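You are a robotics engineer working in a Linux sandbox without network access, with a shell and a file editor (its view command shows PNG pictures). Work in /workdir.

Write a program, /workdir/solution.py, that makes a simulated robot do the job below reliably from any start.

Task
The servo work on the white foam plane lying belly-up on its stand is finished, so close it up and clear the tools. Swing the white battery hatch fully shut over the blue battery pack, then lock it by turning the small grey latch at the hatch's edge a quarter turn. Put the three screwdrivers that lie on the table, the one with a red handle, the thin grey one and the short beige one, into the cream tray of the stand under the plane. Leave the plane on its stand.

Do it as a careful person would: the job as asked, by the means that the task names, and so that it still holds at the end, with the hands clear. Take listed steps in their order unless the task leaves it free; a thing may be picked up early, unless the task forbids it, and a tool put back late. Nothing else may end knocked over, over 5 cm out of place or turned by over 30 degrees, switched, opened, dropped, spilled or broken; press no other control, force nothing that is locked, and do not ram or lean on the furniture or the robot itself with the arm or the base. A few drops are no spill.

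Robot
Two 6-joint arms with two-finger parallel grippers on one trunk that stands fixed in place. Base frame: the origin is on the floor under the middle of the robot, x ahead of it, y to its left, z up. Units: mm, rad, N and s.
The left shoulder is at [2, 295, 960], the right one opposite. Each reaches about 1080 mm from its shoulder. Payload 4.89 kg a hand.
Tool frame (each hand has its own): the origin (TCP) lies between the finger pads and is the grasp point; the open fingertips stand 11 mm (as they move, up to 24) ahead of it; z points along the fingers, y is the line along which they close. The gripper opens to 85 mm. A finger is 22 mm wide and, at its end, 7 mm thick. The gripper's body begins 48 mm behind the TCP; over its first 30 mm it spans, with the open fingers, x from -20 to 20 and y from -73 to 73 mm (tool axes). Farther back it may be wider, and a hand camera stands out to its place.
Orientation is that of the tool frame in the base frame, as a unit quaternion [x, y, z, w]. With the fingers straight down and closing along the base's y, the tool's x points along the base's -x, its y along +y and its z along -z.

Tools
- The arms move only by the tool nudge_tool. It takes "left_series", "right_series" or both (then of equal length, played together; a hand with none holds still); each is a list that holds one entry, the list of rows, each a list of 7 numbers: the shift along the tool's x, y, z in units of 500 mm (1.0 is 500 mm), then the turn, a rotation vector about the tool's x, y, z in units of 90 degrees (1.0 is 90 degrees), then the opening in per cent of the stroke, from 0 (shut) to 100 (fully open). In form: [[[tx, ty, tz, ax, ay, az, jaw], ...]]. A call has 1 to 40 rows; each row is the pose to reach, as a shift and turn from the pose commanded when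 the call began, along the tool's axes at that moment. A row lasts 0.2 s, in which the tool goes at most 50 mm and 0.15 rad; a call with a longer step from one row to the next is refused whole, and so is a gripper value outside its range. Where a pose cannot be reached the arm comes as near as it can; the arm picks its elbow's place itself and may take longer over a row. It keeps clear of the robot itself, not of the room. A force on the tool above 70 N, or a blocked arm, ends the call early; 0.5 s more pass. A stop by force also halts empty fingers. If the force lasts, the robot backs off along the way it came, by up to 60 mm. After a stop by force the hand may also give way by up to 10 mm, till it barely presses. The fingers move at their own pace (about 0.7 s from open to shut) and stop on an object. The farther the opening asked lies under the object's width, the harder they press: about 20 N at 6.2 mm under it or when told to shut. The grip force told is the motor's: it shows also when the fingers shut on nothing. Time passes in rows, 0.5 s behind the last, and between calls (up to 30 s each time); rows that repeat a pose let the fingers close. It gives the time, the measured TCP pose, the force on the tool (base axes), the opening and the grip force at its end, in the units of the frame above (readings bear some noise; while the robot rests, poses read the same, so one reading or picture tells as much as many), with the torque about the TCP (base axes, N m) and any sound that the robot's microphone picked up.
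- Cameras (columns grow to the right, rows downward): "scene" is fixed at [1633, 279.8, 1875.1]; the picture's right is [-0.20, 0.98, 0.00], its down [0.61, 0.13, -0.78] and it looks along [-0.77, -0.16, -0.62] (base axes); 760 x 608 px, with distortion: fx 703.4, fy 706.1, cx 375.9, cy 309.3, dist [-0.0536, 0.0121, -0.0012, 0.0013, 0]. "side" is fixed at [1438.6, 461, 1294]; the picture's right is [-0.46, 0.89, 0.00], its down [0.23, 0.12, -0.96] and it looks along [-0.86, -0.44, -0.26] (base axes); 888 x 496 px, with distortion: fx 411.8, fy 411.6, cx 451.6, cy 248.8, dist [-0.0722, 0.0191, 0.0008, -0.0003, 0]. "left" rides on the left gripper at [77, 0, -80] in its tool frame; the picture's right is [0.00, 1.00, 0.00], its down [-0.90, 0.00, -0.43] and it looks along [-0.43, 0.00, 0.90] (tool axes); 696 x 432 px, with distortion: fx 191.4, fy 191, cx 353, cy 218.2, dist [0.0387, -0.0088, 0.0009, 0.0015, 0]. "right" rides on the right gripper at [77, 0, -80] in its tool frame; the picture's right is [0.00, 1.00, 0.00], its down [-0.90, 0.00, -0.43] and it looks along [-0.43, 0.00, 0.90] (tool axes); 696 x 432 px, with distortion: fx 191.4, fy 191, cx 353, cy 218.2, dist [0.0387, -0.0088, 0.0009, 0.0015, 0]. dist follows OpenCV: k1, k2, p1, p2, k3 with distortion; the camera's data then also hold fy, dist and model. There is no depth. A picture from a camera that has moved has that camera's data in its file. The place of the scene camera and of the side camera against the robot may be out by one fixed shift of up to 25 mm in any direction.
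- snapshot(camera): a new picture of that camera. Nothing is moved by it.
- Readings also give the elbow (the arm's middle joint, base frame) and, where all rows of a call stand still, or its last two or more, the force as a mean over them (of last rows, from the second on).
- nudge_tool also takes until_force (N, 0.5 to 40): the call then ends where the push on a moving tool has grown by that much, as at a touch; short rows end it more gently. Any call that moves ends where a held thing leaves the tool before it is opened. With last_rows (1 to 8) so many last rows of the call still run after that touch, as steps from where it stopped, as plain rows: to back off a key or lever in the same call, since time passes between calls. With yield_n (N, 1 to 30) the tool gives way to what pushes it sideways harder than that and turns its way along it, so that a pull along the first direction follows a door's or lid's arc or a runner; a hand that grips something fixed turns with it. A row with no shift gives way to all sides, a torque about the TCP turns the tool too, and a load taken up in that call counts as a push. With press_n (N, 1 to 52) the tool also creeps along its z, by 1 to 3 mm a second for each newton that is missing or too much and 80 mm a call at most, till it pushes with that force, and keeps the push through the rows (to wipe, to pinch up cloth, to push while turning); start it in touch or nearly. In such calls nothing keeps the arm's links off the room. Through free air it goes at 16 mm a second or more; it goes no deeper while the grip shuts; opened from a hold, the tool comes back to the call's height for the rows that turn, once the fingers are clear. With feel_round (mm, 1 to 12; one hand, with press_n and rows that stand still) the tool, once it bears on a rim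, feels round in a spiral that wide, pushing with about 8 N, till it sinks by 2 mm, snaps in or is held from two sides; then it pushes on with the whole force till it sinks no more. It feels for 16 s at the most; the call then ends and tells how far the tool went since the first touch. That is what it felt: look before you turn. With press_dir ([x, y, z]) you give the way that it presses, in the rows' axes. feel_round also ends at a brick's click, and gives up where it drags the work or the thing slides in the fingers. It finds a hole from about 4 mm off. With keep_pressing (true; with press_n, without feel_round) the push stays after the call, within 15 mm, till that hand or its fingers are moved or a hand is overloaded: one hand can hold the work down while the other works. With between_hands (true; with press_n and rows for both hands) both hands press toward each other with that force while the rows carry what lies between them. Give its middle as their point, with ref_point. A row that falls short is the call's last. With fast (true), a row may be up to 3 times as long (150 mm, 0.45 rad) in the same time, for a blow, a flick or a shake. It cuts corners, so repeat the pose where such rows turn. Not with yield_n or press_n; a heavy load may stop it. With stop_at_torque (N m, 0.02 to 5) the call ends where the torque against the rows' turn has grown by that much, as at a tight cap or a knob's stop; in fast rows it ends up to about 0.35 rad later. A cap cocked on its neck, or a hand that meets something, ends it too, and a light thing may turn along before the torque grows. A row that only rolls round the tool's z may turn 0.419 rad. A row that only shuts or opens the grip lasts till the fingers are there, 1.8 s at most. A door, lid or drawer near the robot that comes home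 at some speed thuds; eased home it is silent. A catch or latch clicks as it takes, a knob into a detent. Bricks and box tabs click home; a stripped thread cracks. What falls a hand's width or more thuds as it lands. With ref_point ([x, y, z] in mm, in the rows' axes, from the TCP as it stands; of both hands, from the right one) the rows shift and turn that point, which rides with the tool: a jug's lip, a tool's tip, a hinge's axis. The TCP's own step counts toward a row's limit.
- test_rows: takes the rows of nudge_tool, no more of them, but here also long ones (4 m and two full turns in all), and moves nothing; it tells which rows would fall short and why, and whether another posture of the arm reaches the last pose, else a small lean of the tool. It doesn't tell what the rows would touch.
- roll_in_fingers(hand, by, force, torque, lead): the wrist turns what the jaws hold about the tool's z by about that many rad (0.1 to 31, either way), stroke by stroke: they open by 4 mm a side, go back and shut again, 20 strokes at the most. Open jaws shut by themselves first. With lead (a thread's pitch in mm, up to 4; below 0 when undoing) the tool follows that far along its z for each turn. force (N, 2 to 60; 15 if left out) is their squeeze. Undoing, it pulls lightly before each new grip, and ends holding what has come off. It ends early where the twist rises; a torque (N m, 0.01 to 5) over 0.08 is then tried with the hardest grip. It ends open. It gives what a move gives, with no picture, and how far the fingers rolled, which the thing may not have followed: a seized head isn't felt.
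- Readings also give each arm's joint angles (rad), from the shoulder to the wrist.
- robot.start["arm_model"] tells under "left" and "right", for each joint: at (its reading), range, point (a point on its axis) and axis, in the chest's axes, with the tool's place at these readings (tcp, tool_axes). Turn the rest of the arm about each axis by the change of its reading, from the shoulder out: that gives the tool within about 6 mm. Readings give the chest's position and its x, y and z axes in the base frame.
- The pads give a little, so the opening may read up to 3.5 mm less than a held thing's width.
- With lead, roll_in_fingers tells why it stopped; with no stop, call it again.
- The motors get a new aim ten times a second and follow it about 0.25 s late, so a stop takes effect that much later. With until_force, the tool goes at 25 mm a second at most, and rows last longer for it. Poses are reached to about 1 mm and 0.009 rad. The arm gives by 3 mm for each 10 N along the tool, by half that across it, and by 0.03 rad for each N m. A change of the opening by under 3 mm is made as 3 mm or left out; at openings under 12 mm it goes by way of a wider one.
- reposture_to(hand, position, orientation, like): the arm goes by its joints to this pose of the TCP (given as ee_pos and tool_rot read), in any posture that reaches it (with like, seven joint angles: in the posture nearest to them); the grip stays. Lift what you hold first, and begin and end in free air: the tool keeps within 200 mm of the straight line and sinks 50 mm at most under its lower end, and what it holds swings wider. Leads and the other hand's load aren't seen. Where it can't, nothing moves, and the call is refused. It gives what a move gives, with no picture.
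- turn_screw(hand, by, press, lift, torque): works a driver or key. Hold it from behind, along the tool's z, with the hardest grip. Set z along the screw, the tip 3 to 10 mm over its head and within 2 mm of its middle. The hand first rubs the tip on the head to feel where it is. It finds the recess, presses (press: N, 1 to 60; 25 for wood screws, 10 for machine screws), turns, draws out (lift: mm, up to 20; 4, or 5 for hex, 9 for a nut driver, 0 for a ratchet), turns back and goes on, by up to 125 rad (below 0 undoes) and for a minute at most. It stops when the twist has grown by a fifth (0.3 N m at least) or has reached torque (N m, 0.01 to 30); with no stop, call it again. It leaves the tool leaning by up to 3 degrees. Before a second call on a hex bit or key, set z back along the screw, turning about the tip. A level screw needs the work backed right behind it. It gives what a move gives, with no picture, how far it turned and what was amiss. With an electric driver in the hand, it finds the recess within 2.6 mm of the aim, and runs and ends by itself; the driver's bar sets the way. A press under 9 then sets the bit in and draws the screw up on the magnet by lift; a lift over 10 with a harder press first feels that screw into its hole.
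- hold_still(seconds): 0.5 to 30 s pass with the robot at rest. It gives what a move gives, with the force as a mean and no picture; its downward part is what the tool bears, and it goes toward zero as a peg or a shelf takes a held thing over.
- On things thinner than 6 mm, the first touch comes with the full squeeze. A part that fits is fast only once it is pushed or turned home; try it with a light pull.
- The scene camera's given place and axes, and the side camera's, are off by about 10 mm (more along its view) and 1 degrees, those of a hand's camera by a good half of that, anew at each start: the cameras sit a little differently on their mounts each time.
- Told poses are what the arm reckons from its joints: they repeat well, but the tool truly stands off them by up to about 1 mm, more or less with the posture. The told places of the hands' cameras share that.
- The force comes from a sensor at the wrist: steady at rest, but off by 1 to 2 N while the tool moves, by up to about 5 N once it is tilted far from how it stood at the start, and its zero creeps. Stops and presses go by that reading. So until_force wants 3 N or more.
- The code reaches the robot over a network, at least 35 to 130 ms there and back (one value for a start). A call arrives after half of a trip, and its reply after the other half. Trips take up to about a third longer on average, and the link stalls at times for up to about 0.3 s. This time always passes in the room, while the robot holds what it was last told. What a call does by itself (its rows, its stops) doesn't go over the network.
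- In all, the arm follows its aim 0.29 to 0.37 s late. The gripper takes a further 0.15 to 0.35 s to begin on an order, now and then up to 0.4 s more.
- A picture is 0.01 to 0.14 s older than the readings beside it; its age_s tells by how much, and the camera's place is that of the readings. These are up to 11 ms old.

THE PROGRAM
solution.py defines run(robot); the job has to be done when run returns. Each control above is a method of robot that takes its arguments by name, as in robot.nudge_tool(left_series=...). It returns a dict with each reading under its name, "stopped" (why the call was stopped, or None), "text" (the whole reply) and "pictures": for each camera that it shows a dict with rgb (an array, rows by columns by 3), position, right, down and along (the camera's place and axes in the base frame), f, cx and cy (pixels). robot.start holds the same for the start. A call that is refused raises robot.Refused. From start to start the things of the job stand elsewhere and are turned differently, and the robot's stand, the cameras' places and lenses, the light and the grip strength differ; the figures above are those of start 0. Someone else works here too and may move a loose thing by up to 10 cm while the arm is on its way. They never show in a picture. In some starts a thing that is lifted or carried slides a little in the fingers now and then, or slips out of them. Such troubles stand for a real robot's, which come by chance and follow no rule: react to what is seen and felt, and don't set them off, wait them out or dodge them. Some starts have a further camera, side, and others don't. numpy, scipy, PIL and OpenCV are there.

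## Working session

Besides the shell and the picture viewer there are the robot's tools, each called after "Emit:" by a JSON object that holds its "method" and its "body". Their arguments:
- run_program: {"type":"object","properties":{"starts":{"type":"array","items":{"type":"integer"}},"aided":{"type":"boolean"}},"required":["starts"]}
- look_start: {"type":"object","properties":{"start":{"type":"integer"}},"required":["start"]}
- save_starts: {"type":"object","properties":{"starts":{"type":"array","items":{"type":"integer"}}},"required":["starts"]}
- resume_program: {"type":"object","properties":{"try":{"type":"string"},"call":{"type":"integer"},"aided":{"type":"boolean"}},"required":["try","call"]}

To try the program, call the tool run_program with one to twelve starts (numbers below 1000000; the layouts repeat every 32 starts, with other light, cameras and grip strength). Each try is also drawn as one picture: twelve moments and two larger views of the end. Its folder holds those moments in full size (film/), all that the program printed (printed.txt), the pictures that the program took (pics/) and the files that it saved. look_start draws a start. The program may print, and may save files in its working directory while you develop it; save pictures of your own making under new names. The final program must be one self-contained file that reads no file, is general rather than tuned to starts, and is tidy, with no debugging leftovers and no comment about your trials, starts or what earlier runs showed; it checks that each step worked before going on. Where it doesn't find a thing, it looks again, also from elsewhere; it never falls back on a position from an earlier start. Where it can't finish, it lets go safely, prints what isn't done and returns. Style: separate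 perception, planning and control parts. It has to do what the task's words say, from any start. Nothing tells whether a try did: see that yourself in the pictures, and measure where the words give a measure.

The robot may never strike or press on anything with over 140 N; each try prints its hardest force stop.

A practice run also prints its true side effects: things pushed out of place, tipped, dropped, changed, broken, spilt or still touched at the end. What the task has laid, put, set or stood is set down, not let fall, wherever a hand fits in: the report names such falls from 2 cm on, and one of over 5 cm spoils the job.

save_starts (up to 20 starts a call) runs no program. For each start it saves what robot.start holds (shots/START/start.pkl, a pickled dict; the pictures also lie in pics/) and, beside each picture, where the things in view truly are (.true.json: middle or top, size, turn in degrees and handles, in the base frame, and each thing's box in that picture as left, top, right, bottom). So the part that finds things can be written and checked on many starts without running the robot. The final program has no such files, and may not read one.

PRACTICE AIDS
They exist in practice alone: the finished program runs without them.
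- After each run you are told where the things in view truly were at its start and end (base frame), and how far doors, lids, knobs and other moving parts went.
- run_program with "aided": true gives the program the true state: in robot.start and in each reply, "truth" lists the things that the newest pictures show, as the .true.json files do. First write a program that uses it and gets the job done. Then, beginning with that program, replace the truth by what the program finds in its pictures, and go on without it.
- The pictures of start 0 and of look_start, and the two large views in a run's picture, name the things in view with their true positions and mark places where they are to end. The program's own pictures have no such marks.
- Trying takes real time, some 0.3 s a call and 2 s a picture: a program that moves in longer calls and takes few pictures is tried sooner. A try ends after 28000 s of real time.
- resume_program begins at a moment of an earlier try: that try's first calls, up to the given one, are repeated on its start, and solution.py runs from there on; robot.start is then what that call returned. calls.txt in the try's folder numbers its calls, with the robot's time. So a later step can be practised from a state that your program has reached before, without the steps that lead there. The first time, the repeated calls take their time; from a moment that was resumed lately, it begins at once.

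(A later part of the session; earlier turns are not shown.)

Emit:
{"method": "run_program", "body": {"starts": [4000,4033,4067,4101,4134,4169,4203,4236,4270,4303,4337,4370], "aided": false}}

```text
start 4000: the program ran to its end; ended at 300 s after 125 calls; force stops 0; side effects: none; picture: runs/030_start4000/film.png
truly, at the start (base frame, mm): battery hatch middle [721.0, -140.0, 1166.0], turned to 80.0 degrees (shut 0.0, open 165.0); hatch latch middle [650.0, -86.0, 1131.0], turned to 90.0 degrees (shut 0.0, open 90.0); flat screwdriver middle [758.0, 361.0, 770.0], turned 117.0 degrees; parts tray middle [741.0, -72.0, 797.0], turned 168.0 degrees; fine screwdriver middle [716.0, 232.0, 768.0], turned 135.0 degrees; pocket screwdriver middle [640.0, 166.0, 766.0], turned 135.0 degrees; elevator link adjuster middle [246.0, -55.0, 1092.0], turned to 360.0 degrees (shut 0.0, open 1080.0); left main wheel middle [603.0, -210.0, 1194.0], turned to -0.2 degrees (shut 0.0, open 360.0); elevator middle [209.0, -11.0, 1068.0], turned to 3.0 degrees (shut 0.0, open 30.0); rudder link adjuster middle [255.0, 10.0, 1033.0], turned to -360.0 degrees (shut 0.0, open 1080.0); right main wheel middle [646.0, 38.0, 1200.0], turned to -0.2 degrees (shut 0.0, open 360.0); foam trainer plane middle [589.0, -76.0, 1037.0], turned 170.0 degrees; rudder middle [181.0, -3.0, 976.0], turned to -3.0 degrees (shut 0.0, open 35.0); battery strap middle [692.0, -115.0, 1086.0], its own corners [[696.0, -130.0, 1064.0], [680.0, -127.0, 1065.0], [688.0, -88.0, 1090.0], [704.0, -91.0, 1089.0]], 79% lying open; hook-and-loop tab middle [698.0, -79.0, 1087.0], turned 170.0 degrees; battery pack middle [694.0, -108.0, 1074.0], turned 170.0 degrees
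truly, at the end (base frame, mm): battery hatch middle [726.0, -101.0, 1121.0], turned to -0.0 degrees (shut 0.0, open 165.0); hatch latch middle [652.0, -90.0, 1131.0], turned to 0.6 degrees (shut 0.0, open 90.0); flat screwdriver middle [677.0, 0.0, 798.0], turned -102.0 degrees; parts tray middle [739.0, -71.0, 797.0], turned 169.0 degrees; fine screwdriver middle [727.0, -7.0, 797.0], turned -101.0 degrees; pocket screwdriver middle [710.0, 16.0, 795.0], turned -104.0 degrees; left main wheel middle [602.0, -212.0, 1192.0], turned to -0.0 degrees (shut 0.0, open 360.0); right main wheel middle [646.0, 36.0, 1201.0], turned to 0.0 degrees (shut 0.0, open 360.0); elevator trim slider middle [942.0, 111.0, 815.0], slid to 0.0 (shut -9.0, open 9.0); foam trainer plane middle [589.0, -75.0, 1037.0], turned 170.0 degrees; elevator stick middle [960.0, 80.0, 831.0], turned to -0.0 degrees (shut 0.0, open 25.0); servo tester knob middle [890.0, 390.0, 785.0], turned to -120.0 degrees (shut -120.0, open 120.0); servo horn middle [849.0, 424.0, 788.0], turned to -45.0 degrees (shut 0.0, open 60.0); transmitter power switch middle [984.0, 124.0, 814.0], slid to 11.0 (shut 0.0, open 11.0); servo tester middle [884.0, 396.0, 773.0], turned 135.0 degrees; aileron gimbal middle [960.0, 80.0, 802.0], turned to 0.0 degrees (shut 0.0, open 25.0)
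truly, parts that move: battery hatch turns from 0 (shut) to 165 (open) degrees: 80 at the start, -0 to 80 on the way, -0 at the end; hatch latch turns from 0 (shut) to 90 (open) degrees: 90 at the start, 0.6 to 90 on the way, 0.6 at the end; elevator link adjuster turns from 0 (shut) to 1080 (open) degrees: 360 at the start, 360 to 360 on the way, 360 at the end; left main wheel turns from 0 (shut) to 360 (open) degrees: -0.2 at the start, -0.2 to -0 on the way, -0 at the end; elevator turns from 0 (shut) to 30 (open) degrees: 3 at the start, 3 to 3.4 on the way, 3.4 at the end; rudder link adjuster turns from 0 (shut) to 1080 (open) degrees: -360 at the start, -360 to -360 on the way, -360 at the end; right main wheel turns from 0 (shut) to 360 (open) degrees: -0.2 at the start, -0.2 to -0 on the way, 0 at the end; rudder turns from 0 (shut) to 35 (open) degrees: -3 at the start, -3 to -3 on the way, -3 at the end
The hatch is shut and locked, and the three screwdrivers lie in the tray.

start 4033: the program ran to its end; ended at 238 s after 110 calls; force stops 0; side effects: none; picture: runs/030_start4033/film.png
truly, at the start (base frame, mm): battery hatch middle [721.0, -140.0, 1166.0], turned to 80.0 degrees (shut 0.0, open 165.0); hatch latch middle [650.0, -86.0, 1131.0], turned to 90.0 degrees (shut 0.0, open 90.0); flat screwdriver middle [776.0, 322.0, 770.0], turned -54.0 degrees; parts tray middle [741.0, -72.0, 797.0], turned 168.0 degrees; fine screwdriver middle [716.0, 232.0, 768.0], turned 135.0 degrees; pocket screwdriver middle [640.0, 166.0, 766.0], turned 135.0 degrees; left main wheel middle [603.0, -210.0, 1194.0], turned to -0.2 degrees (shut 0.0, open 360.0); elevator link adjuster middle [246.0, -55.0, 1092.0], turned to 360.0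 degrees (shut 0.0, open 1080.0); elevator middle [209.0, -11.0, 1068.0], turned to 3.0 degrees (shut 0.0, open 30.0); right main wheel middle [646.0, 38.0, 1200.0], turned to -0.2 degrees (shut 0.0, open 360.0); rudder link adjuster middle [255.0, 10.0, 1033.0], turned to -360.0 degrees (shut 0.0, open 1080.0); foam trainer plane middle [589.0, -76.0, 1037.0], turned 170.0 degrees; battery strap middle [692.0, -115.0, 1086.0], its own corners [[696.0, -130.0, 1064.0], [680.0, -127.0, 1065.0], [688.0, -88.0, 1090.0], [704.0, -91.0, 1089.0]], 79% lying open; hook-and-loop tab middle [698.0, -79.0, 1087.0], turned 170.0 degrees; battery pack middle [694.0, -108.0, 1074.0], turned 170.0 degrees
truly, at the end (base frame, mm): battery hatch middle [726.0, -100.0, 1121.0], turned to -0.0 degrees (shut 0.0, open 165.0); hatch latch middle [652.0, -90.0, 1131.0], turned to 0.6 degrees (shut 0.0, open 90.0); flat screwdriver middle [679.0, 0.0, 798.0], turned -102.0 degrees; parts tray middle [740.0, -71.0, 797.0], turned 169.0 degrees; fine screwdriver middle [728.0, -8.0, 797.0], turned -101.0 degrees; pocket screwdriver middle [712.0, 17.0, 795.0], turned -103.0 degrees; left main wheel middle [603.0, -210.0, 1193.0], turned to -0.1 degrees (shut 0.0, open 360.0); right main wheel middle [646.0, 38.0, 1200.0], turned to -0.1 degrees (shut 0.0, open 360.0); hook-and-loop tab middle [698.0, -79.0, 1087.0], turned 170.0 degrees; elevator trim slider middle [942.0, 111.0, 815.0], slid to 0.0 (shut -9.0, open 9.0); foam trainer plane middle [589.0, -76.0, 1037.0], turned 170.0 degrees; elevator stick middle [960.0, 80.0, 831.0], turned to -0.0 degrees (shut 0.0, open 25.0); battery pack middle [694.0, -108.0, 1074.0], turned 170.0 degrees; servo tester knob middle [890.0, 390.0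, 785.0], turned to -120.0 degrees (shut -120.0, open 120.0); servo horn middle [849.0, 424.0, 788.0], turned to -45.0 degrees (shut 0.0, open 60.0); transmitter power switch middle [984.0, 124.0, 814.0], slid to 11.0 (shut 0.0, open 11.0)
truly, parts that move: battery hatch turns from 0 (shut) to 165 (open) degrees: 80 at the start, -0 to 80 on the way, -0 at the end; hatch latch turns from 0 (shut) to 90 (open) degrees: 90 at the start, 0.6 to 90 on the way, 0.6 at the end; left main wheel turns from 0 (shut) to 360 (open) degrees: -0.2 at the start, -0.2 to -0.1 on the way, -0.1 at the end; elevator link adjuster turns from 0 (shut) to 1080 (open) degrees: 360 at the start, 360 to 360 on the way, 360 at the end; elevator turns from 0 (shut) to 30 (open) degrees: 3 at the start, 3 to 3.4 on the way, 3.4 at the end; right main wheel turns from 0 (shut) to 360 (open) degrees: -0.2 at the start, -0.2 to -0.1 on the way, -0.1 at the end; rudder link adjuster turns from 0 (shut) to 1080 (open) degrees: -360 at the start, -360 to -360 on the way, -360 at the end; nose wheel turns from 0 (shut) to 360 (open) degrees: -0.2 at the start, -0.2 to -0.1 on the way, -0.1 at the end
The hatch is shut and locked, and the three screwdrivers lie in the tray.

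start 4067: the program ran to its end; ended at 249 s after 109 calls; force stops 0; side effects: none; picture: runs/030_start4067/film.png
truly, at the start (base frame, mm): battery hatch middle [686.0, -105.0, 1166.0], turned to 80.0 degrees (shut 0.0, open 165.0); hatch latch middle [615.0, -51.0, 1131.0], turned to 90.0 degrees (shut 0.0, open 90.0); flat screwdriver middle [761.0, 363.0, 770.0], turned 95.0 degrees; parts tray middle [705.0, -36.0, 797.0], turned 168.0 degrees; fine screwdriver middle [681.0, 267.0, 768.0], turned 135.0 degrees; pocket screwdriver middle [605.0, 202.0, 766.0], turned 135.0 degrees; left main wheel middle [567.0, -175.0, 1194.0], turned to -0.2 degrees (shut 0.0, open 360.0); elevator link adjuster middle [211.0, -20.0, 1092.0], turned to 360.0 degrees (shut 0.0, open 1080.0); right main wheel middle [611.0, 73.0, 1200.0], turned to -0.2 degrees (shut 0.0, open 360.0); elevator middle [173.0, 25.0, 1068.0], turned to 3.0 degrees (shut 0.0, open 30.0); foam trainer plane middle [554.0, -41.0, 1037.0], turned 170.0 degrees; battery strap middle [656.0, -80.0, 1086.0], its own corners [[661.0, -94.0, 1064.0], [645.0, -92.0, 1065.0], [653.0, -53.0, 1090.0], [669.0, -56.0, 1089.0]], 79% lying open; battery pack middle [659.0, -72.0, 1074.0], turned 170.0 degrees; rudder middle [146.0, 33.0, 976.0], turned to -3.0 degrees (shut 0.0, open 35.0); battery lead middle [732.0, -85.0, 1089.0]
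truly, at the end (base frame, mm): battery hatch middle [692.0, -65.0, 1121.0], turned to -0.0 degrees (shut 0.0, open 165.0); hatch latch middle [618.0, -54.0, 1131.0], turned to 0.6 degrees (shut 0.0, open 90.0); flat screwdriver middle [642.0, 35.0, 798.0], turned -102.0 degrees; parts tray middle [704.0, -35.0, 797.0], turned 169.0 degrees; fine screwdriver middle [690.0, 28.0, 797.0], turned -101.0 degrees; pocket screwdriver middle [680.0, 59.0, 795.0], turned -101.0 degrees; left main wheel middle [568.0, -175.0, 1193.0], turned to -0.1 degrees (shut 0.0, open 360.0); right main wheel middle [611.0, 73.0, 1200.0], turned to -0.1 degrees (shut 0.0, open 360.0); elevator trim slider middle [907.0, 146.0, 815.0], slid to 0.0 (shut -9.0, open 9.0); foam trainer plane middle [554.0, -41.0, 1037.0], turned 170.0 degrees; elevator stick middle [925.0, 115.0, 831.0], turned to -0.0 degrees (shut 0.0, open 25.0); servo tester knob middle [855.0, 425.0, 785.0], turned to -120.0 degrees (shut -120.0, open 120.0); servo horn middle [813.0, 459.0, 788.0], turned to -45.0 degrees (shut 0.0, open 60.0); transmitter power switch middle [949.0, 159.0, 814.0], slid to 11.0 (shut 0.0, open 11.0); servo tester middle [849.0, 431.0, 773.0], turned 135.0 degrees; aileron gimbal middle [925.0, 115.0, 802.0], turned to 0.0 degrees (shut 0.0, open 25.0)
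truly, parts that move: battery hatch turns from 0 (shut) to 165 (open) degrees: 80 at the start, -0 to 80 on the way, -0 at the end; hatch latch turns from 0 (shut) to 90 (open) degrees: 90 at the start, 0.5 to 90 on the way, 0.6 at the end; left main wheel turns from 0 (shut) to 360 (open) degrees: -0.2 at the start, -0.2 to -0.1 on the way, -0.1 at the end; elevator link adjuster turns from 0 (shut) to 1080 (open) degrees: 360 at the start, 360 to 360 on the way, 360 at the end; right main wheel turns from 0 (shut) to 360 (open) degrees: -0.2 at the start, -0.2 to -0.1 on the way, -0.1 at the end; elevator turns from 0 (shut) to 30 (open) degrees: 3 at the start, 3 to 3.4 on the way, 3.4 at the end; rudder turns from 0 (shut) to 35 (open) degrees: -3 at the start, -3 to -3 on the way, -3 at the end; nose wheel turns from 0 (shut) to 360 (open) degrees: -0.2 at the start, -0.2 to -0.1 on the way, -0.1 at the end
The hatch is shut and locked, and the three screwdrivers lie in the tray.

start 4101: the program ran to its end; ended at 241 s after 109 calls; force stops 0; side effects: none; picture: runs/030_start4101/film.png
truly, at the start (base frame, mm): battery hatch middle [721.0, -140.0, 1166.0], turned to 80.0 degrees (shut 0.0, open 165.0); hatch latch middle [650.0, -86.0, 1131.0], turned to 90.0 degrees (shut 0.0, open 90.0); flat screwdriver middle [839.0, 259.0, 770.0], turned -8.0 degrees; parts tray middle [741.0, -72.0, 797.0], turned 168.0 degrees; fine screwdriver middle [716.0, 232.0, 768.0], turned 135.0 degrees; pocket screwdriver middle [640.0, 166.0, 766.0], turned 135.0 degrees; left main wheel middle [603.0, -210.0, 1194.0], turned to -0.2 degrees (shut 0.0, open 360.0); elevator link adjuster middle [246.0, -55.0, 1092.0], turned to 360.0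 degrees (shut 0.0, open 1080.0); elevator middle [209.0, -11.0, 1068.0], turned to 3.0 degrees (shut 0.0, open 30.0); rudder link adjuster middle [255.0, 10.0, 1033.0], turned to -360.0 degrees (shut 0.0, open 1080.0); right main wheel middle [646.0, 38.0, 1200.0], turned to -0.2 degrees (shut 0.0, open 360.0); rudder middle [181.0, -3.0, 976.0], turned to -3.0 degrees (shut 0.0, open 35.0); foam trainer plane middle [589.0, -76.0, 1037.0], turned 170.0 degrees; battery strap middle [692.0, -115.0, 1086.0], its own corners [[696.0, -130.0, 1064.0], [680.0, -127.0, 1065.0], [688.0, -88.0, 1090.0], [704.0, -91.0, 1089.0]], 79% lying open; battery pack middle [694.0, -108.0, 1074.0], turned 170.0 degrees
truly, at the end (base frame, mm): battery hatch middle [726.0, -100.0, 1121.0], turned to -0.0 degrees (shut 0.0, open 165.0); hatch latch middle [652.0, -90.0, 1131.0], turned to 0.3 degrees (shut 0.0, open 90.0); flat screwdriver middle [677.0, 0.0, 798.0], turned -102.0 degrees; parts tray middle [739.0, -71.0, 797.0], turned 169.0 degrees; fine screwdriver middle [727.0, -7.0, 797.0], turned -101.0 degrees; pocket screwdriver middle [712.0, 24.0, 795.0], turned -101.0 degrees; left main wheel middle [602.0, -210.0, 1193.0], turned to -0.1 degrees (shut 0.0, open 360.0); right main wheel middle [646.0, 38.0, 1200.0], turned to -0.1 degrees (shut 0.0, open 360.0); elevator trim slider middle [942.0, 111.0, 815.0], slid to 0.0 (shut -9.0, open 9.0); foam trainer plane middle [589.0, -76.0, 1037.0], turned 170.0 degrees; elevator stick middle [960.0, 80.0, 831.0], turned to -0.0 degrees (shut 0.0, open 25.0); servo tester knob middle [890.0, 390.0, 785.0], turned to -120.0 degrees (shut -120.0, open 120.0); servo horn middle [849.0, 424.0, 788.0], turned to -45.0 degrees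 (shut 0.0, open 60.0); transmitter power switch middle [984.0, 124.0, 814.0], slid to 11.0 (shut 0.0, open 11.0); servo tester middle [884.0, 396.0, 773.0], turned 135.0 degrees; aileron gimbal middle [960.0, 80.0, 802.0], turned to 0.0 degrees (shut 0.0, open 25.0)
truly, parts that move: battery hatch turns from 0 (shut) to 165 (open) degrees: 80 at the start, -0 to 80 on the way, -0 at the end; hatch latch turns from 0 (shut) to 90 (open) degrees: 90 at the start, 0.3 to 90 on the way, 0.3 at the end; left main wheel turns from 0 (shut) to 360 (open) degrees: -0.2 at the start, -0.2 to -0.1 on the way, -0.1 at the end; elevator link adjuster turns from 0 (shut) to 1080 (open) degrees: 360 at the start, 360 to 360 on the way, 360 at the end; elevator turns from 0 (shut) to 30 (open) degrees: 3 at the start, 3 to 3.4 on the way, 3.4 at the end; rudder link adjuster turns from 0 (shut) to 1080 (open) degrees: -360 at the start, -360 to -360 on the way, -360 at the end; right main wheel turns from 0 (shut) to 360 (open) degrees: -0.2 at the start, -0.2 to -0.1 on the way, -0.1 at the end; rudder turns from 0 (shut) to 35 (open) degrees: -3 at the start, -3 to -3 on the way, -3 at the end
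The hatch is shut and locked, and the three screwdrivers lie in the tray.

start 4134: the program ran to its end; ended at 250 s after 108 calls; force stops 0; side effects: none; picture: runs/030_start4134/film.png
truly, at the start (base frame, mm): battery hatch middle [721.0, -140.0, 1166.0], turned to 80.0 degrees (shut 0.0, open 165.0); hatch latch middle [650.0, -86.0, 1131.0], turned to 90.0 degrees (shut 0.0, open 90.0); flat screwdriver middle [836.0, 278.0, 770.0], turned 6.0 degrees; parts tray middle [741.0, -72.0, 797.0], turned 168.0 degrees; fine screwdriver middle [716.0, 232.0, 768.0], turned 135.0 degrees; pocket screwdriver middle [640.0, 166.0, 766.0], turned 135.0 degrees; elevator link adjuster middle [246.0, -55.0, 1092.0], turned to 360.0 degrees (shut 0.0, open 1080.0); left main wheel middle [603.0, -210.0, 1194.0], turned to -0.2 degrees (shut 0.0, open 360.0); elevator middle [209.0, -11.0, 1068.0], turned to 3.0 degrees (shut 0.0, open 30.0); right main wheel middle [646.0, 38.0, 1200.0], turned to -0.2 degrees (shut 0.0, open 360.0); foam trainer plane middle [589.0, -76.0, 1037.0], turned 170.0 degrees; rudder middle [181.0, -3.0, 976.0], turned to -3.0 degrees (shut 0.0, open 35.0); battery strap middle [692.0, -115.0, 1086.0], its own corners [[696.0, -130.0, 1064.0], [680.0, -127.0, 1065.0], [688.0, -88.0, 1090.0], [704.0, -91.0, 1089.0]], 79% lying open; battery pack middle [694.0, -108.0, 1074.0], turned 170.0 degrees
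truly, at the end (base frame, mm): battery hatch middle [727.0, -100.0, 1121.0], turned to -0.0 degrees (shut 0.0, open 165.0); hatch latch middle [653.0, -90.0, 1131.0], turned to 0.1 degrees (shut 0.0, open 90.0); flat screwdriver middle [678.0, 0.0, 798.0], turned -101.0 degrees; parts tray middle [739.0, -71.0, 797.0], turned 169.0 degrees; fine screwdriver middle [726.0, -7.0, 797.0], turned -101.0 degrees; pocket screwdriver middle [712.0, 23.0, 795.0], turned -100.0 degrees; left main wheel middle [603.0, -210.0, 1193.0], turned to -0.1 degrees (shut 0.0, open 360.0); right main wheel middle [646.0, 38.0, 1200.0], turned to -0.1 degrees (shut 0.0, open 360.0); elevator trim slider middle [942.0, 111.0, 815.0], slid to 0.0 (shut -9.0, open 9.0); foam trainer plane middle [589.0, -76.0, 1037.0], turned 170.0 degrees; elevator stick middle [960.0, 80.0, 831.0], turned to -0.0 degrees (shut 0.0, open 25.0); battery pack middle [695.0, -108.0, 1074.0], turned 170.0 degrees; servo tester knob middle [890.0, 390.0, 785.0], turned to -120.0 degrees (shut -120.0, open 120.0); servo horn middle [849.0, 424.0, 788.0], turned to -45.0 degrees (shut 0.0, open 60.0); transmitter power switch middle [984.0, 124.0, 814.0], slid to 11.0 (shut 0.0, open 11.0); battery strap middle [692.0, -115.0, 1085.0], its own corners [[696.0, -130.0, 1064.0], [681.0, -127.0, 1065.0], [689.0, -88.0, 1090.0], [704.0, -91.0, 1089.0]], 79% lying open
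truly, parts that move: battery hatch turns from 0 (shut) to 165 (open) degrees: 80 at the start, -0 to 80 on the way, -0 at the end; hatch latch turns from 0 (shut) to 90 (open) degrees: 90 at the start, 0.1 to 90 on the way, 0.1 at the end; elevator link adjuster turns from 0 (shut) to 1080 (open) degrees: 360 at the start, 360 to 360 on the way, 360 at the end; left main wheel turns from 0 (shut) to 360 (open) degrees: -0.2 at the start, -0.2 to -0.1 on the way, -0.1 at the end; elevator turns from 0 (shut) to 30 (open) degrees: 3 at the start, 3 to 3.4 on the way, 3.4 at the end; right main wheel turns from 0 (shut) to 360 (open) degrees: -0.2 at the start, -0.2 to -0.1 on the way, -0.1 at the end; rudder turns from 0 (shut) to 35 (open) degrees: -3 at the start, -3 to -3 on the way, -3 at the end; nose wheel turns from 0 (shut) to 360 (open) degrees: -0.2 at the start, -0.2 to -0.1 on the way, -0.1 at the end
The hatch is shut and locked, and the three screwdrivers lie in the tray.

start 4169: the program ran to its end; ended at 252 s after 108 calls; force stops 0; side effects: none; picture: runs/030_start4169/film.png
truly, at the start (base frame, mm): battery hatch middle [721.0, -140.0, 1166.0], turned to 80.0 degrees (shut 0.0, open 165.0); hatch latch middle [650.0, -86.0, 1131.0], turned to 90.0 degrees (shut 0.0, open 90.0); flat screwdriver middle [780.0, 337.0, 770.0], turned 97.0 degrees; parts tray middle [741.0, -72.0, 797.0], turned 168.0 degrees; fine screwdriver middle [716.0, 232.0, 768.0], turned 135.0 degrees; pocket screwdriver middle [640.0, 166.0, 766.0], turned 135.0 degrees; elevator link adjuster middle [246.0, -55.0, 1092.0], turned to 360.0 degrees (shut 0.0, open 1080.0); right main wheel middle [646.0, 38.0, 1200.0], turned to -0.2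 degrees (shut 0.0, open 360.0); elevator middle [209.0, -11.0, 1068.0], turned to 3.0 degrees (shut 0.0, open 30.0); rudder middle [181.0, -3.0, 976.0], turned to -3.0 degrees (shut 0.0, open 35.0)
truly, at the end (base frame, mm): battery hatch middle [726.0, -101.0, 1121.0], turned to -0.0 degrees (shut 0.0, open 165.0); hatch latch middle [652.0, -90.0, 1131.0], turned to 0.5 degrees (shut 0.0, open 90.0); flat screwdriver middle [679.0, -1.0, 798.0], turned -102.0 degrees; parts tray middle [741.0, -71.0, 797.0], turned 168.0 degrees; fine screwdriver middle [728.0, -7.0, 797.0], turned -102.0 degrees; pocket screwdriver middle [709.0, 16.0, 795.0], turned -104.0 degrees; left main wheel middle [603.0, -211.0, 1193.0], turned to -0.1 degrees (shut 0.0, open 360.0); right main wheel middle [646.0, 37.0, 1200.0], turned to -0.1 degrees (shut 0.0, open 360.0); elevator trim slider middle [942.0, 111.0, 815.0], slid to 0.0 (shut -9.0, open 9.0); foam trainer plane middle [589.0, -76.0, 1037.0], turned 170.0 degrees; elevator stick middle [960.0, 80.0, 831.0], turned to -0.0 degrees (shut 0.0, open 25.0); servo tester knob middle [890.0, 390.0, 785.0], turned to -120.0 degrees (shut -120.0, open 120.0); servo horn middle [849.0, 424.0, 788.0], turned to -45.0 degrees (shut 0.0, open 60.0); transmitter power switch middle [984.0, 124.0, 814.0], slid to 11.0 (shut 0.0, open 11.0); servo tester middle [884.0, 396.0, 773.0], turned 135.0 degrees; aileron gimbal middle [960.0, 80.0, 802.0], turned to 0.0 degrees (shut 0.0, open 25.0)
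truly, parts that move: battery hatch turns from 0 (shut) to 165 (open) degrees: 80 at the start, -0 to 80 on the way, -0 at the end; hatch latch turns from 0 (shut) to 90 (open) degrees: 90 at the start, 0.5 to 90 on the way, 0.5 at the end; elevator link adjuster turns from 0 (shut) to 1080 (open) degrees: 360 at the start, 360 to 360 on the way, 360 at the end; right main wheel turns from 0 (shut) to 360 (open) degrees: -0.2 at the start, -0.2 to -0.1 on the way, -0.1 at the end; elevator turns from 0 (shut) to 30 (open) degrees: 3 at the start, 3 to 3.4 on the way, 3.4 at the end; rudder turns from 0 (shut) to 35 (open) degrees: -3 at the start, -3 to -3 on the way, -3 at the end; left main wheel turns from 0 (shut) to 360 (open) degrees: -0.2 at the start, -0.2 to -0.1 on the way, -0.1 at the end; nose wheel turns from 0 (shut) to 360 (open) degrees: -0.2 at the start, -0.2 to -0.1 on the way, -0.1 at the end
The hatch is shut and locked, and the three screwdrivers lie in the tray.

start 4203: the program ran to its end; ended at 274 s after 123 calls; force stops 0; side effects: none; picture: runs/030_start4203/film.png
truly, at the start (base frame, mm): battery hatch middle [721.0, -140.0, 1166.0], turned to 80.0 degrees (shut 0.0, open 165.0); hatch latch middle [650.0, -86.0, 1131.0], turned to 90.0 degrees (shut 0.0, open 90.0); flat screwdriver middle [820.0, 279.0, 770.0], turned -55.0 degrees; parts tray middle [741.0, -72.0, 797.0], turned 168.0 degrees; fine screwdriver middle [716.0, 232.0, 768.0], turned 135.0 degrees; pocket screwdriver middle [640.0, 166.0, 766.0], turned 135.0 degrees; elevator link adjuster middle [246.0, -55.0, 1092.0], turned to 360.0 degrees (shut 0.0, open 1080.0); elevator middle [209.0, -11.0, 1068.0], turned to 3.0 degrees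 (shut 0.0, open 30.0); right main wheel middle [646.0, 38.0, 1200.0], turned to -0.2 degrees (shut 0.0, open 360.0); rudder middle [181.0, -3.0, 976.0], turned to -3.0 degrees (shut 0.0, open 35.0)
truly, at the end (base frame, mm): battery hatch middle [726.0, -102.0, 1121.0], turned to -0.0 degrees (shut 0.0, open 165.0); hatch latch middle [652.0, -92.0, 1130.0], turned to 0.4 degrees (shut 0.0, open 90.0); flat screwdriver middle [676.0, -1.0, 798.0], turned -102.0 degrees; parts tray middle [739.0, -71.0, 797.0], turned 169.0 degrees; fine screwdriver middle [724.0, -8.0, 797.0], turned -101.0 degrees; pocket screwdriver middle [706.0, 17.0, 795.0], turned -103.0 degrees; left main wheel middle [602.0, -214.0, 1189.0], turned to -0.0 degrees (shut 0.0, open 360.0); right main wheel middle [645.0, 34.0, 1202.0], turned to -0.0 degrees (shut 0.0, open 360.0); hook-and-loop tab middle [698.0, -80.0, 1087.0], turned 170.0 degrees; elevator trim slider middle [942.0, 111.0, 815.0], slid to 0.0 (shut -9.0, open 9.0); foam trainer plane middle [589.0, -76.0, 1037.0], turned 170.0 degrees; elevator stick middle [960.0, 80.0, 831.0], turned to -0.0 degrees (shut 0.0, open 25.0); battery pack middle [694.0, -108.0, 1073.0], turned 170.0 degrees; servo tester knob middle [890.0, 390.0, 785.0], turned to -120.0 degrees (shut -120.0, open 120.0); servo horn middle [849.0, 424.0, 788.0], turned to -45.0 degrees (shut 0.0, open 60.0); transmitter power switch middle [984.0, 124.0, 814.0], slid to 11.0 (shut 0.0, open 11.0)
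truly, parts that move: battery hatch turns from 0 (shut) to 165 (open) degrees: 80 at the start, -0 to 80 on the way, -0 at the end; hatch latch turns from 0 (shut) to 90 (open) degrees: 90 at the start, 0.4 to 90 on the way, 0.4 at the end; elevator link adjuster turns from 0 (shut) to 1080 (open) degrees: 360 at the start, 360 to 360 on the way, 360 at the end; elevator turns from 0 (shut) to 30 (open) degrees: 3 at the start, 3 to 3.4 on the way, 3.4 at the end; right main wheel turns from 0 (shut) to 360 (open) degrees: -0.2 at the start, -0.2 to -0 on the way, -0 at the end; rudder turns from 0 (shut) to 35 (open) degrees: -3 at the start, -3 to -3 on the way, -3 at the end; left main wheel turns from 0 (shut) to 360 (open) degrees: -0.2 at the start, -0.2 to -0 on the way, -0 at the end; nose wheel turns from 0 (shut) to 360 (open) degrees: -0.2 at the start, -0.2 to -0.1 on the way, -0.1 at the end
The hatch is shut and locked, and the three screwdrivers lie in the tray.

start 4236: the program ran to its end; ended at 250 s after 109 calls; force stops 0; side effects: none; picture: runs/030_start4236/film.png
truly, at the start (base frame, mm): battery hatch middle [721.0, -140.0, 1166.0], turned to 80.0 degrees (shut 0.0, open 165.0); hatch latch middle [650.0, -86.0, 1131.0], turned to 90.0 degrees (shut 0.0, open 90.0); flat screwdriver middle [923.0, 283.0, 770.0], turned -130.0 degrees; parts tray middle [741.0, -72.0, 797.0], turned 168.0 degrees; fine screwdriver middle [716.0, 232.0, 768.0], turned 135.0 degrees; pocket screwdriver middle [640.0, 166.0, 766.0], turned 135.0 degrees; elevator link adjuster middle [246.0, -55.0, 1092.0], turned to 360.0 degrees (shut 0.0, open 1080.0); left main wheel middle [603.0, -210.0, 1194.0], turned to -0.2 degrees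 (shut 0.0, open 360.0); elevator middle [209.0, -11.0, 1068.0], turned to 3.0 degrees (shut 0.0, open 30.0); rudder link adjuster middle [255.0, 10.0, 1033.0], turned to -360.0 degrees (shut 0.0, open 1080.0); right main wheel middle [646.0, 38.0, 1200.0], turned to -0.2 degrees (shut 0.0, open 360.0); foam trainer plane middle [589.0, -76.0, 1037.0], turned 170.0 degrees; battery strap middle [692.0, -115.0, 1086.0], its own corners [[696.0, -130.0, 1064.0], [680.0, -127.0, 1065.0], [688.0, -88.0, 1090.0], [704.0, -91.0, 1089.0]], 79% lying open; rudder middle [181.0, -3.0, 976.0], turned to -3.0 degrees (shut 0.0, open 35.0); battery pack middle [694.0, -108.0, 1074.0], turned 170.0 degrees
truly, at the end (base frame, mm): battery hatch middle [726.0, -100.0, 1121.0], turned to -0.0 degrees (shut 0.0, open 165.0); hatch latch middle [652.0, -90.0, 1131.0], turned to 0.8 degrees (shut 0.0, open 90.0); flat screwdriver middle [678.0, 0.0, 798.0], turned -101.0 degrees; parts tray middle [740.0, -71.0, 797.0], turned 169.0 degrees; fine screwdriver middle [727.0, -8.0, 797.0], turned -102.0 degrees; pocket screwdriver middle [708.0, 18.0, 795.0], turned -101.0 degrees; left main wheel middle [603.0, -210.0, 1193.0], turned to -0.1 degrees (shut 0.0, open 360.0); right main wheel middle [646.0, 38.0, 1200.0], turned to -0.0 degrees (shut 0.0, open 360.0); elevator trim slider middle [942.0, 111.0, 815.0], slid to 0.0 (shut -9.0, open 9.0); foam trainer plane middle [589.0, -76.0, 1037.0], turned 170.0 degrees; elevator stick middle [960.0, 80.0, 831.0], turned to -0.0 degrees (shut 0.0, open 25.0); servo tester knob middle [890.0, 390.0, 785.0], turned to -120.0 degrees (shut -120.0, open 120.0); servo horn middle [849.0, 424.0, 788.0], turned to -45.0 degrees (shut 0.0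, open 60.0); transmitter power switch middle [984.0, 124.0, 814.0], slid to 11.0 (shut 0.0, open 11.0); servo tester middle [884.0, 396.0, 773.0], turned 135.0 degrees; aileron gimbal middle [960.0, 80.0, 802.0], turned to 0.0 degrees (shut 0.0, open 25.0)
truly, parts that move: battery hatch turns from 0 (shut) to 165 (open) degrees: 80 at the start, -0 to 80 on the way, -0 at the end; hatch latch turns from 0 (shut) to 90 (open) degrees: 90 at the start, 0.8 to 90 on the way, 0.8 at the end; elevator link adjuster turns from 0 (shut) to 1080 (open) degrees: 360 at the start, 360 to 360 on the way, 360 at the end; left main wheel turns from 0 (shut) to 360 (open) degrees: -0.2 at the start, -0.2 to -0.1 on the way, -0.1 at the end; elevator turns from 0 (shut) to 30 (open) degrees: 3 at the start, 3 to 3.4 on the way, 3.4 at the end; rudder link adjuster turns from 0 (shut) to 1080 (open) degrees: -360 at the start, -360 to -360 on the way, -360 at the end; right main wheel turns from 0 (shut) to 360 (open) degrees: -0.2 at the start, -0.2 to -0 on the way, -0 at the end; rudder turns from 0 (shut) to 35 (open) degrees: -3 at the start, -3 to -3 on the way, -3 at the end
The hatch is shut and locked, and the three screwdrivers lie in the tray.

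start 4270: the program ran to its end; ended at 291 s after 128 calls; force stops 0; side effects: none; picture: runs/030_start4270/film.png
truly, at the start (base frame, mm): battery hatch middle [686.0, -105.0, 1166.0], turned to 80.0 degrees (shut 0.0, open 165.0); hatch latch middle [615.0, -51.0, 1131.0], turned to 90.0 degrees (shut 0.0, open 90.0); flat screwdriver middle [754.0, 426.0, 770.0], turned -28.0 degrees; parts tray middle [705.0, -36.0, 797.0], turned 168.0 degrees; fine screwdriver middle [681.0, 267.0, 768.0], turned 135.0 degrees; pocket screwdriver middle [605.0, 202.0, 766.0], turned 135.0 degrees; left main wheel middle [567.0, -175.0, 1194.0], turned to -0.2 degrees (shut 0.0, open 360.0); elevator link adjuster middle [211.0, -20.0, 1092.0], turned to 360.0 degrees (shut 0.0, open 1080.0); right main wheel middle [611.0, 73.0, 1200.0], turned to -0.2 degrees (shut 0.0, open 360.0); elevator middle [173.0, 25.0, 1068.0], turned to 3.0 degrees (shut 0.0, open 30.0); rudder link adjuster middle [219.0, 45.0, 1033.0], turned to -360.0 degrees (shut 0.0, open 1080.0); foam trainer plane middle [554.0, -41.0, 1037.0], turned 170.0 degrees; battery strap middle [656.0, -80.0, 1086.0], its own corners [[661.0, -94.0, 1064.0], [645.0, -92.0, 1065.0], [653.0, -53.0, 1090.0], [669.0, -56.0, 1089.0]], 79% lying open; battery pack middle [659.0, -72.0, 1074.0], turned 170.0 degrees; battery lead middle [732.0, -85.0, 1089.0]; rudder middle [146.0, 33.0, 976.0], turned to -3.0 degrees (shut 0.0, open 35.0)
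truly, at the end (base frame, mm): battery hatch middle [691.0, -65.0, 1121.0], turned to -0.0 degrees (shut 0.0, open 165.0); hatch latch middle [617.0, -54.0, 1131.0], turned to 0.8 degrees (shut 0.0, open 90.0); flat screwdriver middle [645.0, 34.0, 798.0], turned -101.0 degrees; parts tray middle [705.0, -36.0, 797.0], turned 169.0 degrees; fine screwdriver middle [694.0, 24.0, 797.0], turned -101.0 degrees; pocket screwdriver middle [679.0, 59.0, 795.0], turned -104.0 degrees; left main wheel middle [567.0, -175.0, 1193.0], turned to -0.1 degrees (shut 0.0, open 360.0); right main wheel middle [611.0, 73.0, 1200.0], turned to -0.1 degrees (shut 0.0, open 360.0); elevator trim slider middle [907.0, 146.0, 815.0], slid to 0.0 (shut -9.0, open 9.0); foam trainer plane middle [554.0, -40.0, 1037.0], turned 170.0 degrees; elevator stick middle [925.0, 115.0, 831.0], turned to -0.0 degrees (shut 0.0, open 25.0); servo tester knob middle [855.0, 425.0, 785.0], turned to -120.0 degrees (shut -120.0, open 120.0); servo horn middle [813.0, 459.0, 788.0], turned to -45.0 degrees (shut 0.0, open 60.0); transmitter power switch middle [949.0, 159.0, 814.0], slid to 11.0 (shut 0.0, open 11.0); servo tester middle [849.0, 431.0, 773.0], turned 135.0 degrees; aileron gimbal middle [925.0, 115.0, 802.0], turned to 0.0 degrees (shut 0.0, open 25.0)
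truly, parts that move: battery hatch turns from 0 (shut) to 165 (open) degrees: 80 at the start, -0 to 80 on the way, -0 at the end; hatch latch turns from 0 (shut) to 90 (open) degrees: 90 at the start, 0.7 to 90 on the way, 0.8 at the end; left main wheel turns from 0 (shut) to 360 (open) degrees: -0.2 at the start, -0.2 to -0.1 on the way, -0.1 at the end; elevator link adjuster turns from 0 (shut) to 1080 (open) degrees: 360 at the start, 360 to 360 on the way, 360 at the end; right main wheel turns from 0 (shut) to 360 (open) degrees: -0.2 at the start, -0.2 to -0.1 on the way, -0.1 at the end; elevator turns from 0 (shut) to 30 (open) degrees: 3 at the start, 3 to 3.4 on the way, 3.4 at the end; rudder link adjuster turns from 0 (shut) to 1080 (open) degrees: -360 at the start, -360 to -360 on the way, -360 at the end; rudder turns from 0 (shut) to 35 (open) degrees: -3 at the start, -3 to -3 on the way, -3 at the end
The hatch is shut and locked, and the three screwdrivers lie in the tray.

start 4303: the program ran to its end; ended at 246 s after 108 calls; force stops 0; side effects: none; picture: runs/030_start4303/film.png
truly, at the start (base frame, mm): battery hatch middle [721.0, -140.0, 1166.0], turned to 80.0 degrees (shut 0.0, open 165.0); hatch latch middle [650.0, -86.0, 1131.0], turned to 90.0 degrees (shut 0.0, open 90.0); flat screwdriver middle [779.0, 285.0, 770.0], turned -34.0 degrees; parts tray middle [741.0, -72.0, 797.0], turned 168.0 degrees; fine screwdriver middle [716.0, 232.0, 768.0], turned 135.0 degrees; pocket screwdriver middle [640.0, 166.0, 766.0], turned 135.0 degrees; elevator link adjuster middle [246.0, -55.0, 1092.0], turned to 360.0 degrees (shut 0.0, open 1080.0); right main wheel middle [646.0, 38.0, 1200.0], turned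 to -0.2 degrees (shut 0.0, open 360.0); elevator middle [209.0, -11.0, 1068.0], turned to 3.0 degrees (shut 0.0, open 30.0); rudder middle [181.0, -3.0, 976.0], turned to -3.0 degrees (shut 0.0, open 35.0); left main wheel middle [603.0, -210.0, 1194.0], turned to -0.2 degrees (shut 0.0, open 360.0); foam trainer plane middle [589.0, -76.0, 1037.0], turned 170.0 degrees
truly, at the end (base frame, mm): battery hatch middle [726.0, -101.0, 1121.0], turned to -0.0 degrees (shut 0.0, open 165.0); hatch latch middle [653.0, -90.0, 1131.0], turned to 0.2 degrees (shut 0.0, open 90.0); flat screwdriver middle [681.0, -1.0, 798.0], turned -102.0 degrees; parts tray middle [740.0, -70.0, 797.0], turned 169.0 degrees; fine screwdriver middle [728.0, -7.0, 797.0], turned -102.0 degrees; pocket screwdriver middle [709.0, 16.0, 795.0], turned -101.0 degrees; left main wheel middle [603.0, -211.0, 1193.0], turned to -0.1 degrees (shut 0.0, open 360.0); right main wheel middle [646.0, 37.0, 1200.0], turned to -0.1 degrees (shut 0.0, open 360.0); elevator trim slider middle [942.0, 111.0, 815.0], slid to 0.0 (shut -9.0, open 9.0); foam trainer plane middle [589.0, -76.0, 1037.0], turned 170.0 degrees; elevator stick middle [960.0, 80.0, 831.0], turned to -0.0 degrees (shut 0.0, open 25.0); servo tester knob middle [890.0, 390.0, 785.0], turned to -120.0 degrees (shut -120.0, open 120.0); servo horn middle [849.0, 424.0, 788.0], turned to -45.0 degrees (shut 0.0, open 60.0); transmitter power switch middle [984.0, 124.0, 814.0], slid to 11.0 (shut 0.0, open 11.0); servo tester middle [884.0, 396.0, 773.0], turned 135.0 degrees; aileron gimbal middle [960.0, 80.0, 802.0], turned to 0.0 degrees (shut 0.0, open 25.0)
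truly, parts that move: battery hatch turns from 0 (shut) to 165 (open) degrees: 80 at the start, -0 to 80 on the way, -0 at the end; hatch latch turns from 0 (shut) to 90 (open) degrees: 90 at the start, 0.2 to 90 on the way, 0.2 at the end; elevator link adjuster turns from 0 (shut) to 1080 (open) degrees: 360 at the start, 360 to 360 on the way, 360 at the end; right main wheel turns from 0 (shut) to 360 (open) degrees: -0.2 at the start, -0.2 to -0.1 on the way, -0.1 at the end; elevator turns from 0 (shut) to 30 (open) degrees: 3 at the start, 3 to 3.4 on the way, 3.4 at the end; rudder turns from 0 (shut) to 35 (open) degrees: -3 at the start, -3 to -3 on the way, -3 at the end; left main wheel turns from 0 (shut) to 360 (open) degrees: -0.2 at the start, -0.2 to -0.1 on the way, -0.1 at the end; nose wheel turns from 0 (shut) to 360 (open) degrees: -0.2 at the start, -0.2 to -0.1 on the way, -0.1 at the end
The hatch is shut and locked, and the three screwdrivers lie in the tray.

start 4337: the program ran to its end; ended at 289 s after 127 calls; force stops 0; side effects: none; picture: runs/030_start4337/film.png
truly, at the start (base frame, mm): battery hatch middle [721.0, -140.0, 1166.0], turned to 80.0 degrees (shut 0.0, open 165.0); hatch latch middle [650.0, -86.0, 1131.0], turned to 90.0 degrees (shut 0.0, open 90.0); flat screwdriver middle [846.0, 309.0, 770.0], turned -19.0 degrees; parts tray middle [741.0, -72.0, 797.0], turned 168.0 degrees; fine screwdriver middle [716.0, 232.0, 768.0], turned 135.0 degrees; pocket screwdriver middle [640.0, 166.0, 766.0], turned 135.0 degrees; left main wheel middle [603.0, -210.0, 1194.0], turned to -0.2 degrees (shut 0.0, open 360.0); elevator link adjuster middle [246.0, -55.0, 1092.0], turned to 360.0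 degrees (shut 0.0, open 1080.0); right main wheel middle [646.0, 38.0, 1200.0], turned to -0.2 degrees (shut 0.0, open 360.0); elevator middle [209.0, -11.0, 1068.0], turned to 3.0 degrees (shut 0.0, open 30.0); rudder link adjuster middle [255.0, 10.0, 1033.0], turned to -360.0 degrees (shut 0.0, open 1080.0); foam trainer plane middle [589.0, -76.0, 1037.0], turned 170.0 degrees; battery strap middle [692.0, -115.0, 1086.0], its own corners [[696.0, -130.0, 1064.0], [680.0, -127.0, 1065.0], [688.0, -88.0, 1090.0], [704.0, -91.0, 1089.0]], 79% lying open; battery pack middle [694.0, -108.0, 1074.0], turned 170.0 degrees; rudder middle [181.0, -3.0, 976.0], turned to -3.0 degrees (shut 0.0, open 35.0)
truly, at the end (base frame, mm): battery hatch middle [726.0, -100.0, 1121.0], turned to -0.0 degrees (shut 0.0, open 165.0); hatch latch middle [652.0, -89.0, 1131.0], turned to 0.2 degrees (shut 0.0, open 90.0); flat screwdriver middle [682.0, -2.0, 798.0], turned -101.0 degrees; parts tray middle [741.0, -72.0, 797.0], turned 168.0 degrees; fine screwdriver middle [730.0, -9.0, 797.0], turned 79.0 degrees; pocket screwdriver middle [713.0, 15.0, 795.0], turned -102.0 degrees; left main wheel middle [603.0, -209.0, 1195.0], turned to -0.1 degrees (shut 0.0, open 360.0); right main wheel middle [646.0, 39.0, 1199.0], turned to -0.1 degrees (shut 0.0, open 360.0); elevator trim slider middle [942.0, 111.0, 815.0], slid to 0.0 (shut -9.0, open 9.0); foam trainer plane middle [589.0, -76.0, 1037.0], turned 170.0 degrees; elevator stick middle [960.0, 80.0, 831.0], turned to -0.0 degrees (shut 0.0, open 25.0); servo tester knob middle [890.0, 390.0, 785.0], turned to -120.0 degrees (shut -120.0, open 120.0); servo horn middle [849.0, 424.0, 788.0], turned to -45.0 degrees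 (shut 0.0, open 60.0); transmitter power switch middle [984.0, 124.0, 814.0], slid to 11.0 (shut 0.0, open 11.0); servo tester middle [884.0, 396.0, 773.0], turned 135.0 degrees; aileron gimbal middle [960.0, 80.0, 802.0], turned to 0.0 degrees (shut 0.0, open 25.0)
truly, parts that move: battery hatch turns from 0 (shut) to 165 (open) degrees: 80 at the start, -0 to 80 on the way, -0 at the end; hatch latch turns from 0 (shut) to 90 (open) degrees: 90 at the start, 0.2 to 90 on the way, 0.2 at the end; left main wheel turns from 0 (shut) to 360 (open) degrees: -0.2 at the start, -0.2 to -0.1 on the way, -0.1 at the end; elevator link adjuster turns from 0 (shut) to 1080 (open) degrees: 360 at the start, 360 to 360 on the way, 360 at the end; right main wheel turns from 0 (shut) to 360 (open) degrees: -0.2 at the start, -0.2 to -0.1 on the way, -0.1 at the end; elevator turns from 0 (shut) to 30 (open) degrees: 3 at the start, 3 to 3.4 on the way, 3.4 at the end; rudder link adjuster turns from 0 (shut) to 1080 (open) degrees: -360 at the start, -360 to -360 on the way, -360 at the end; rudder turns from 0 (shut) to 35 (open) degrees: -3 at the start, -3 to -3 on the way, -3 at the end
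The hatch is shut and locked, and the three screwdrivers lie in the tray.

start 4370: the program ran to its end; ended at 252 s after 108 calls; force stops 0; side effects: none; picture: runs/030_start4370/film.png
truly, at the start (base frame, mm): battery hatch middle [721.0, -140.0, 1166.0], turned to 80.0 degrees (shut 0.0, open 165.0); hatch latch middle [650.0, -86.0, 1131.0], turned to 90.0 degrees (shut 0.0, open 90.0); flat screwdriver middle [766.0, 304.0, 770.0], turned 125.0 degrees; parts tray middle [741.0, -72.0, 797.0], turned 168.0 degrees; fine screwdriver middle [716.0, 232.0, 768.0], turned 135.0 degrees; pocket screwdriver middle [640.0, 166.0, 766.0], turned 135.0 degrees; elevator link adjuster middle [246.0, -55.0, 1092.0], turned to 360.0 degrees (shut 0.0, open 1080.0); left main wheel middle [603.0, -210.0, 1194.0], turned to -0.2 degrees (shut 0.0, open 360.0); elevator middle [209.0, -11.0, 1068.0], turned to 3.0 degrees (shut 0.0, open 30.0); right main wheel middle [646.0, 38.0, 1200.0], turned to -0.2 degrees (shut 0.0, open 360.0); foam trainer plane middle [589.0, -76.0, 1037.0], turned 170.0 degrees; rudder middle [181.0, -3.0, 976.0], turned to -3.0 degrees (shut 0.0, open 35.0); battery strap middle [692.0, -115.0, 1086.0], its own corners [[696.0, -130.0, 1064.0], [680.0, -127.0, 1065.0], [688.0, -88.0, 1090.0], [704.0, -91.0, 1089.0]], 79% lying open; battery pack middle [694.0, -108.0, 1074.0], turned 170.0 degrees
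truly, at the end (base frame, mm): battery hatch middle [727.0, -101.0, 1121.0], turned to -0.0 degrees (shut 0.0, open 165.0); hatch latch middle [653.0, -90.0, 1131.0], turned to 0.2 degrees (shut 0.0, open 90.0); flat screwdriver middle [681.0, -1.0, 798.0], turned -102.0 degrees; parts tray middle [741.0, -72.0, 797.0], turned 168.0 degrees; fine screwdriver middle [728.0, -8.0, 797.0], turned -102.0 degrees; pocket screwdriver middle [710.0, 16.0, 795.0], turned -100.0 degrees; left main wheel middle [603.0, -211.0, 1193.0], turned to -0.1 degrees (shut 0.0, open 360.0); right main wheel middle [646.0, 37.0, 1200.0], turned to -0.1 degrees (shut 0.0, open 360.0); elevator trim slider middle [942.0, 111.0, 815.0], slid to 0.0 (shut -9.0, open 9.0); foam trainer plane middle [589.0, -76.0, 1037.0], turned 170.0 degrees; elevator stick middle [960.0, 80.0, 831.0], turned to -0.0 degrees (shut 0.0, open 25.0); servo tester knob middle [890.0, 390.0, 785.0], turned to -120.0 degrees (shut -120.0, open 120.0); servo horn middle [849.0, 424.0, 788.0], turned to -45.0 degrees (shut 0.0, open 60.0); transmitter power switch middle [984.0, 124.0, 814.0], slid to 11.0 (shut 0.0, open 11.0); battery strap middle [692.0, -115.0, 1085.0], its own corners [[697.0, -130.0, 1064.0], [681.0, -127.0, 1064.0], [689.0, -88.0, 1090.0], [705.0, -91.0, 1089.0]], 77% lying open; servo tester middle [884.0, 396.0, 773.0], turned 135.0 degrees
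truly, parts that move: battery hatch turns from 0 (shut) to 165 (open) degrees: 80 at the start, -0 to 80 on the way, -0 at the end; hatch latch turns from 0 (shut) to 90 (open) degrees: 90 at the start, 0.2 to 90 on the way, 0.2 at the end; elevator link adjuster turns from 0 (shut) to 1080 (open) degrees: 360 at the start, 360 to 360 on the way, 360 at the end; left main wheel turns from 0 (shut) to 360 (open) degrees: -0.2 at the start, -0.2 to -0.1 on the way, -0.1 at the end; elevator turns from 0 (shut) to 30 (open) degrees: 3 at the start, 3 to 3.4 on the way, 3.4 at the end; right main wheel turns from 0 (shut) to 360 (open) degrees: -0.2 at the start, -0.2 to -0.1 on the way, -0.1 at the end; rudder turns from 0 (shut) to 35 (open) degrees: -3 at the start, -3 to -3 on the way, -3 at the end; nose wheel turns from 0 (shut) to 360 (open) degrees: -0.2 at the start, -0.2 to -0.1 on the way, -0.1 at the end
The hatch is shut and locked, and the three screwdrivers lie in the tray.
```

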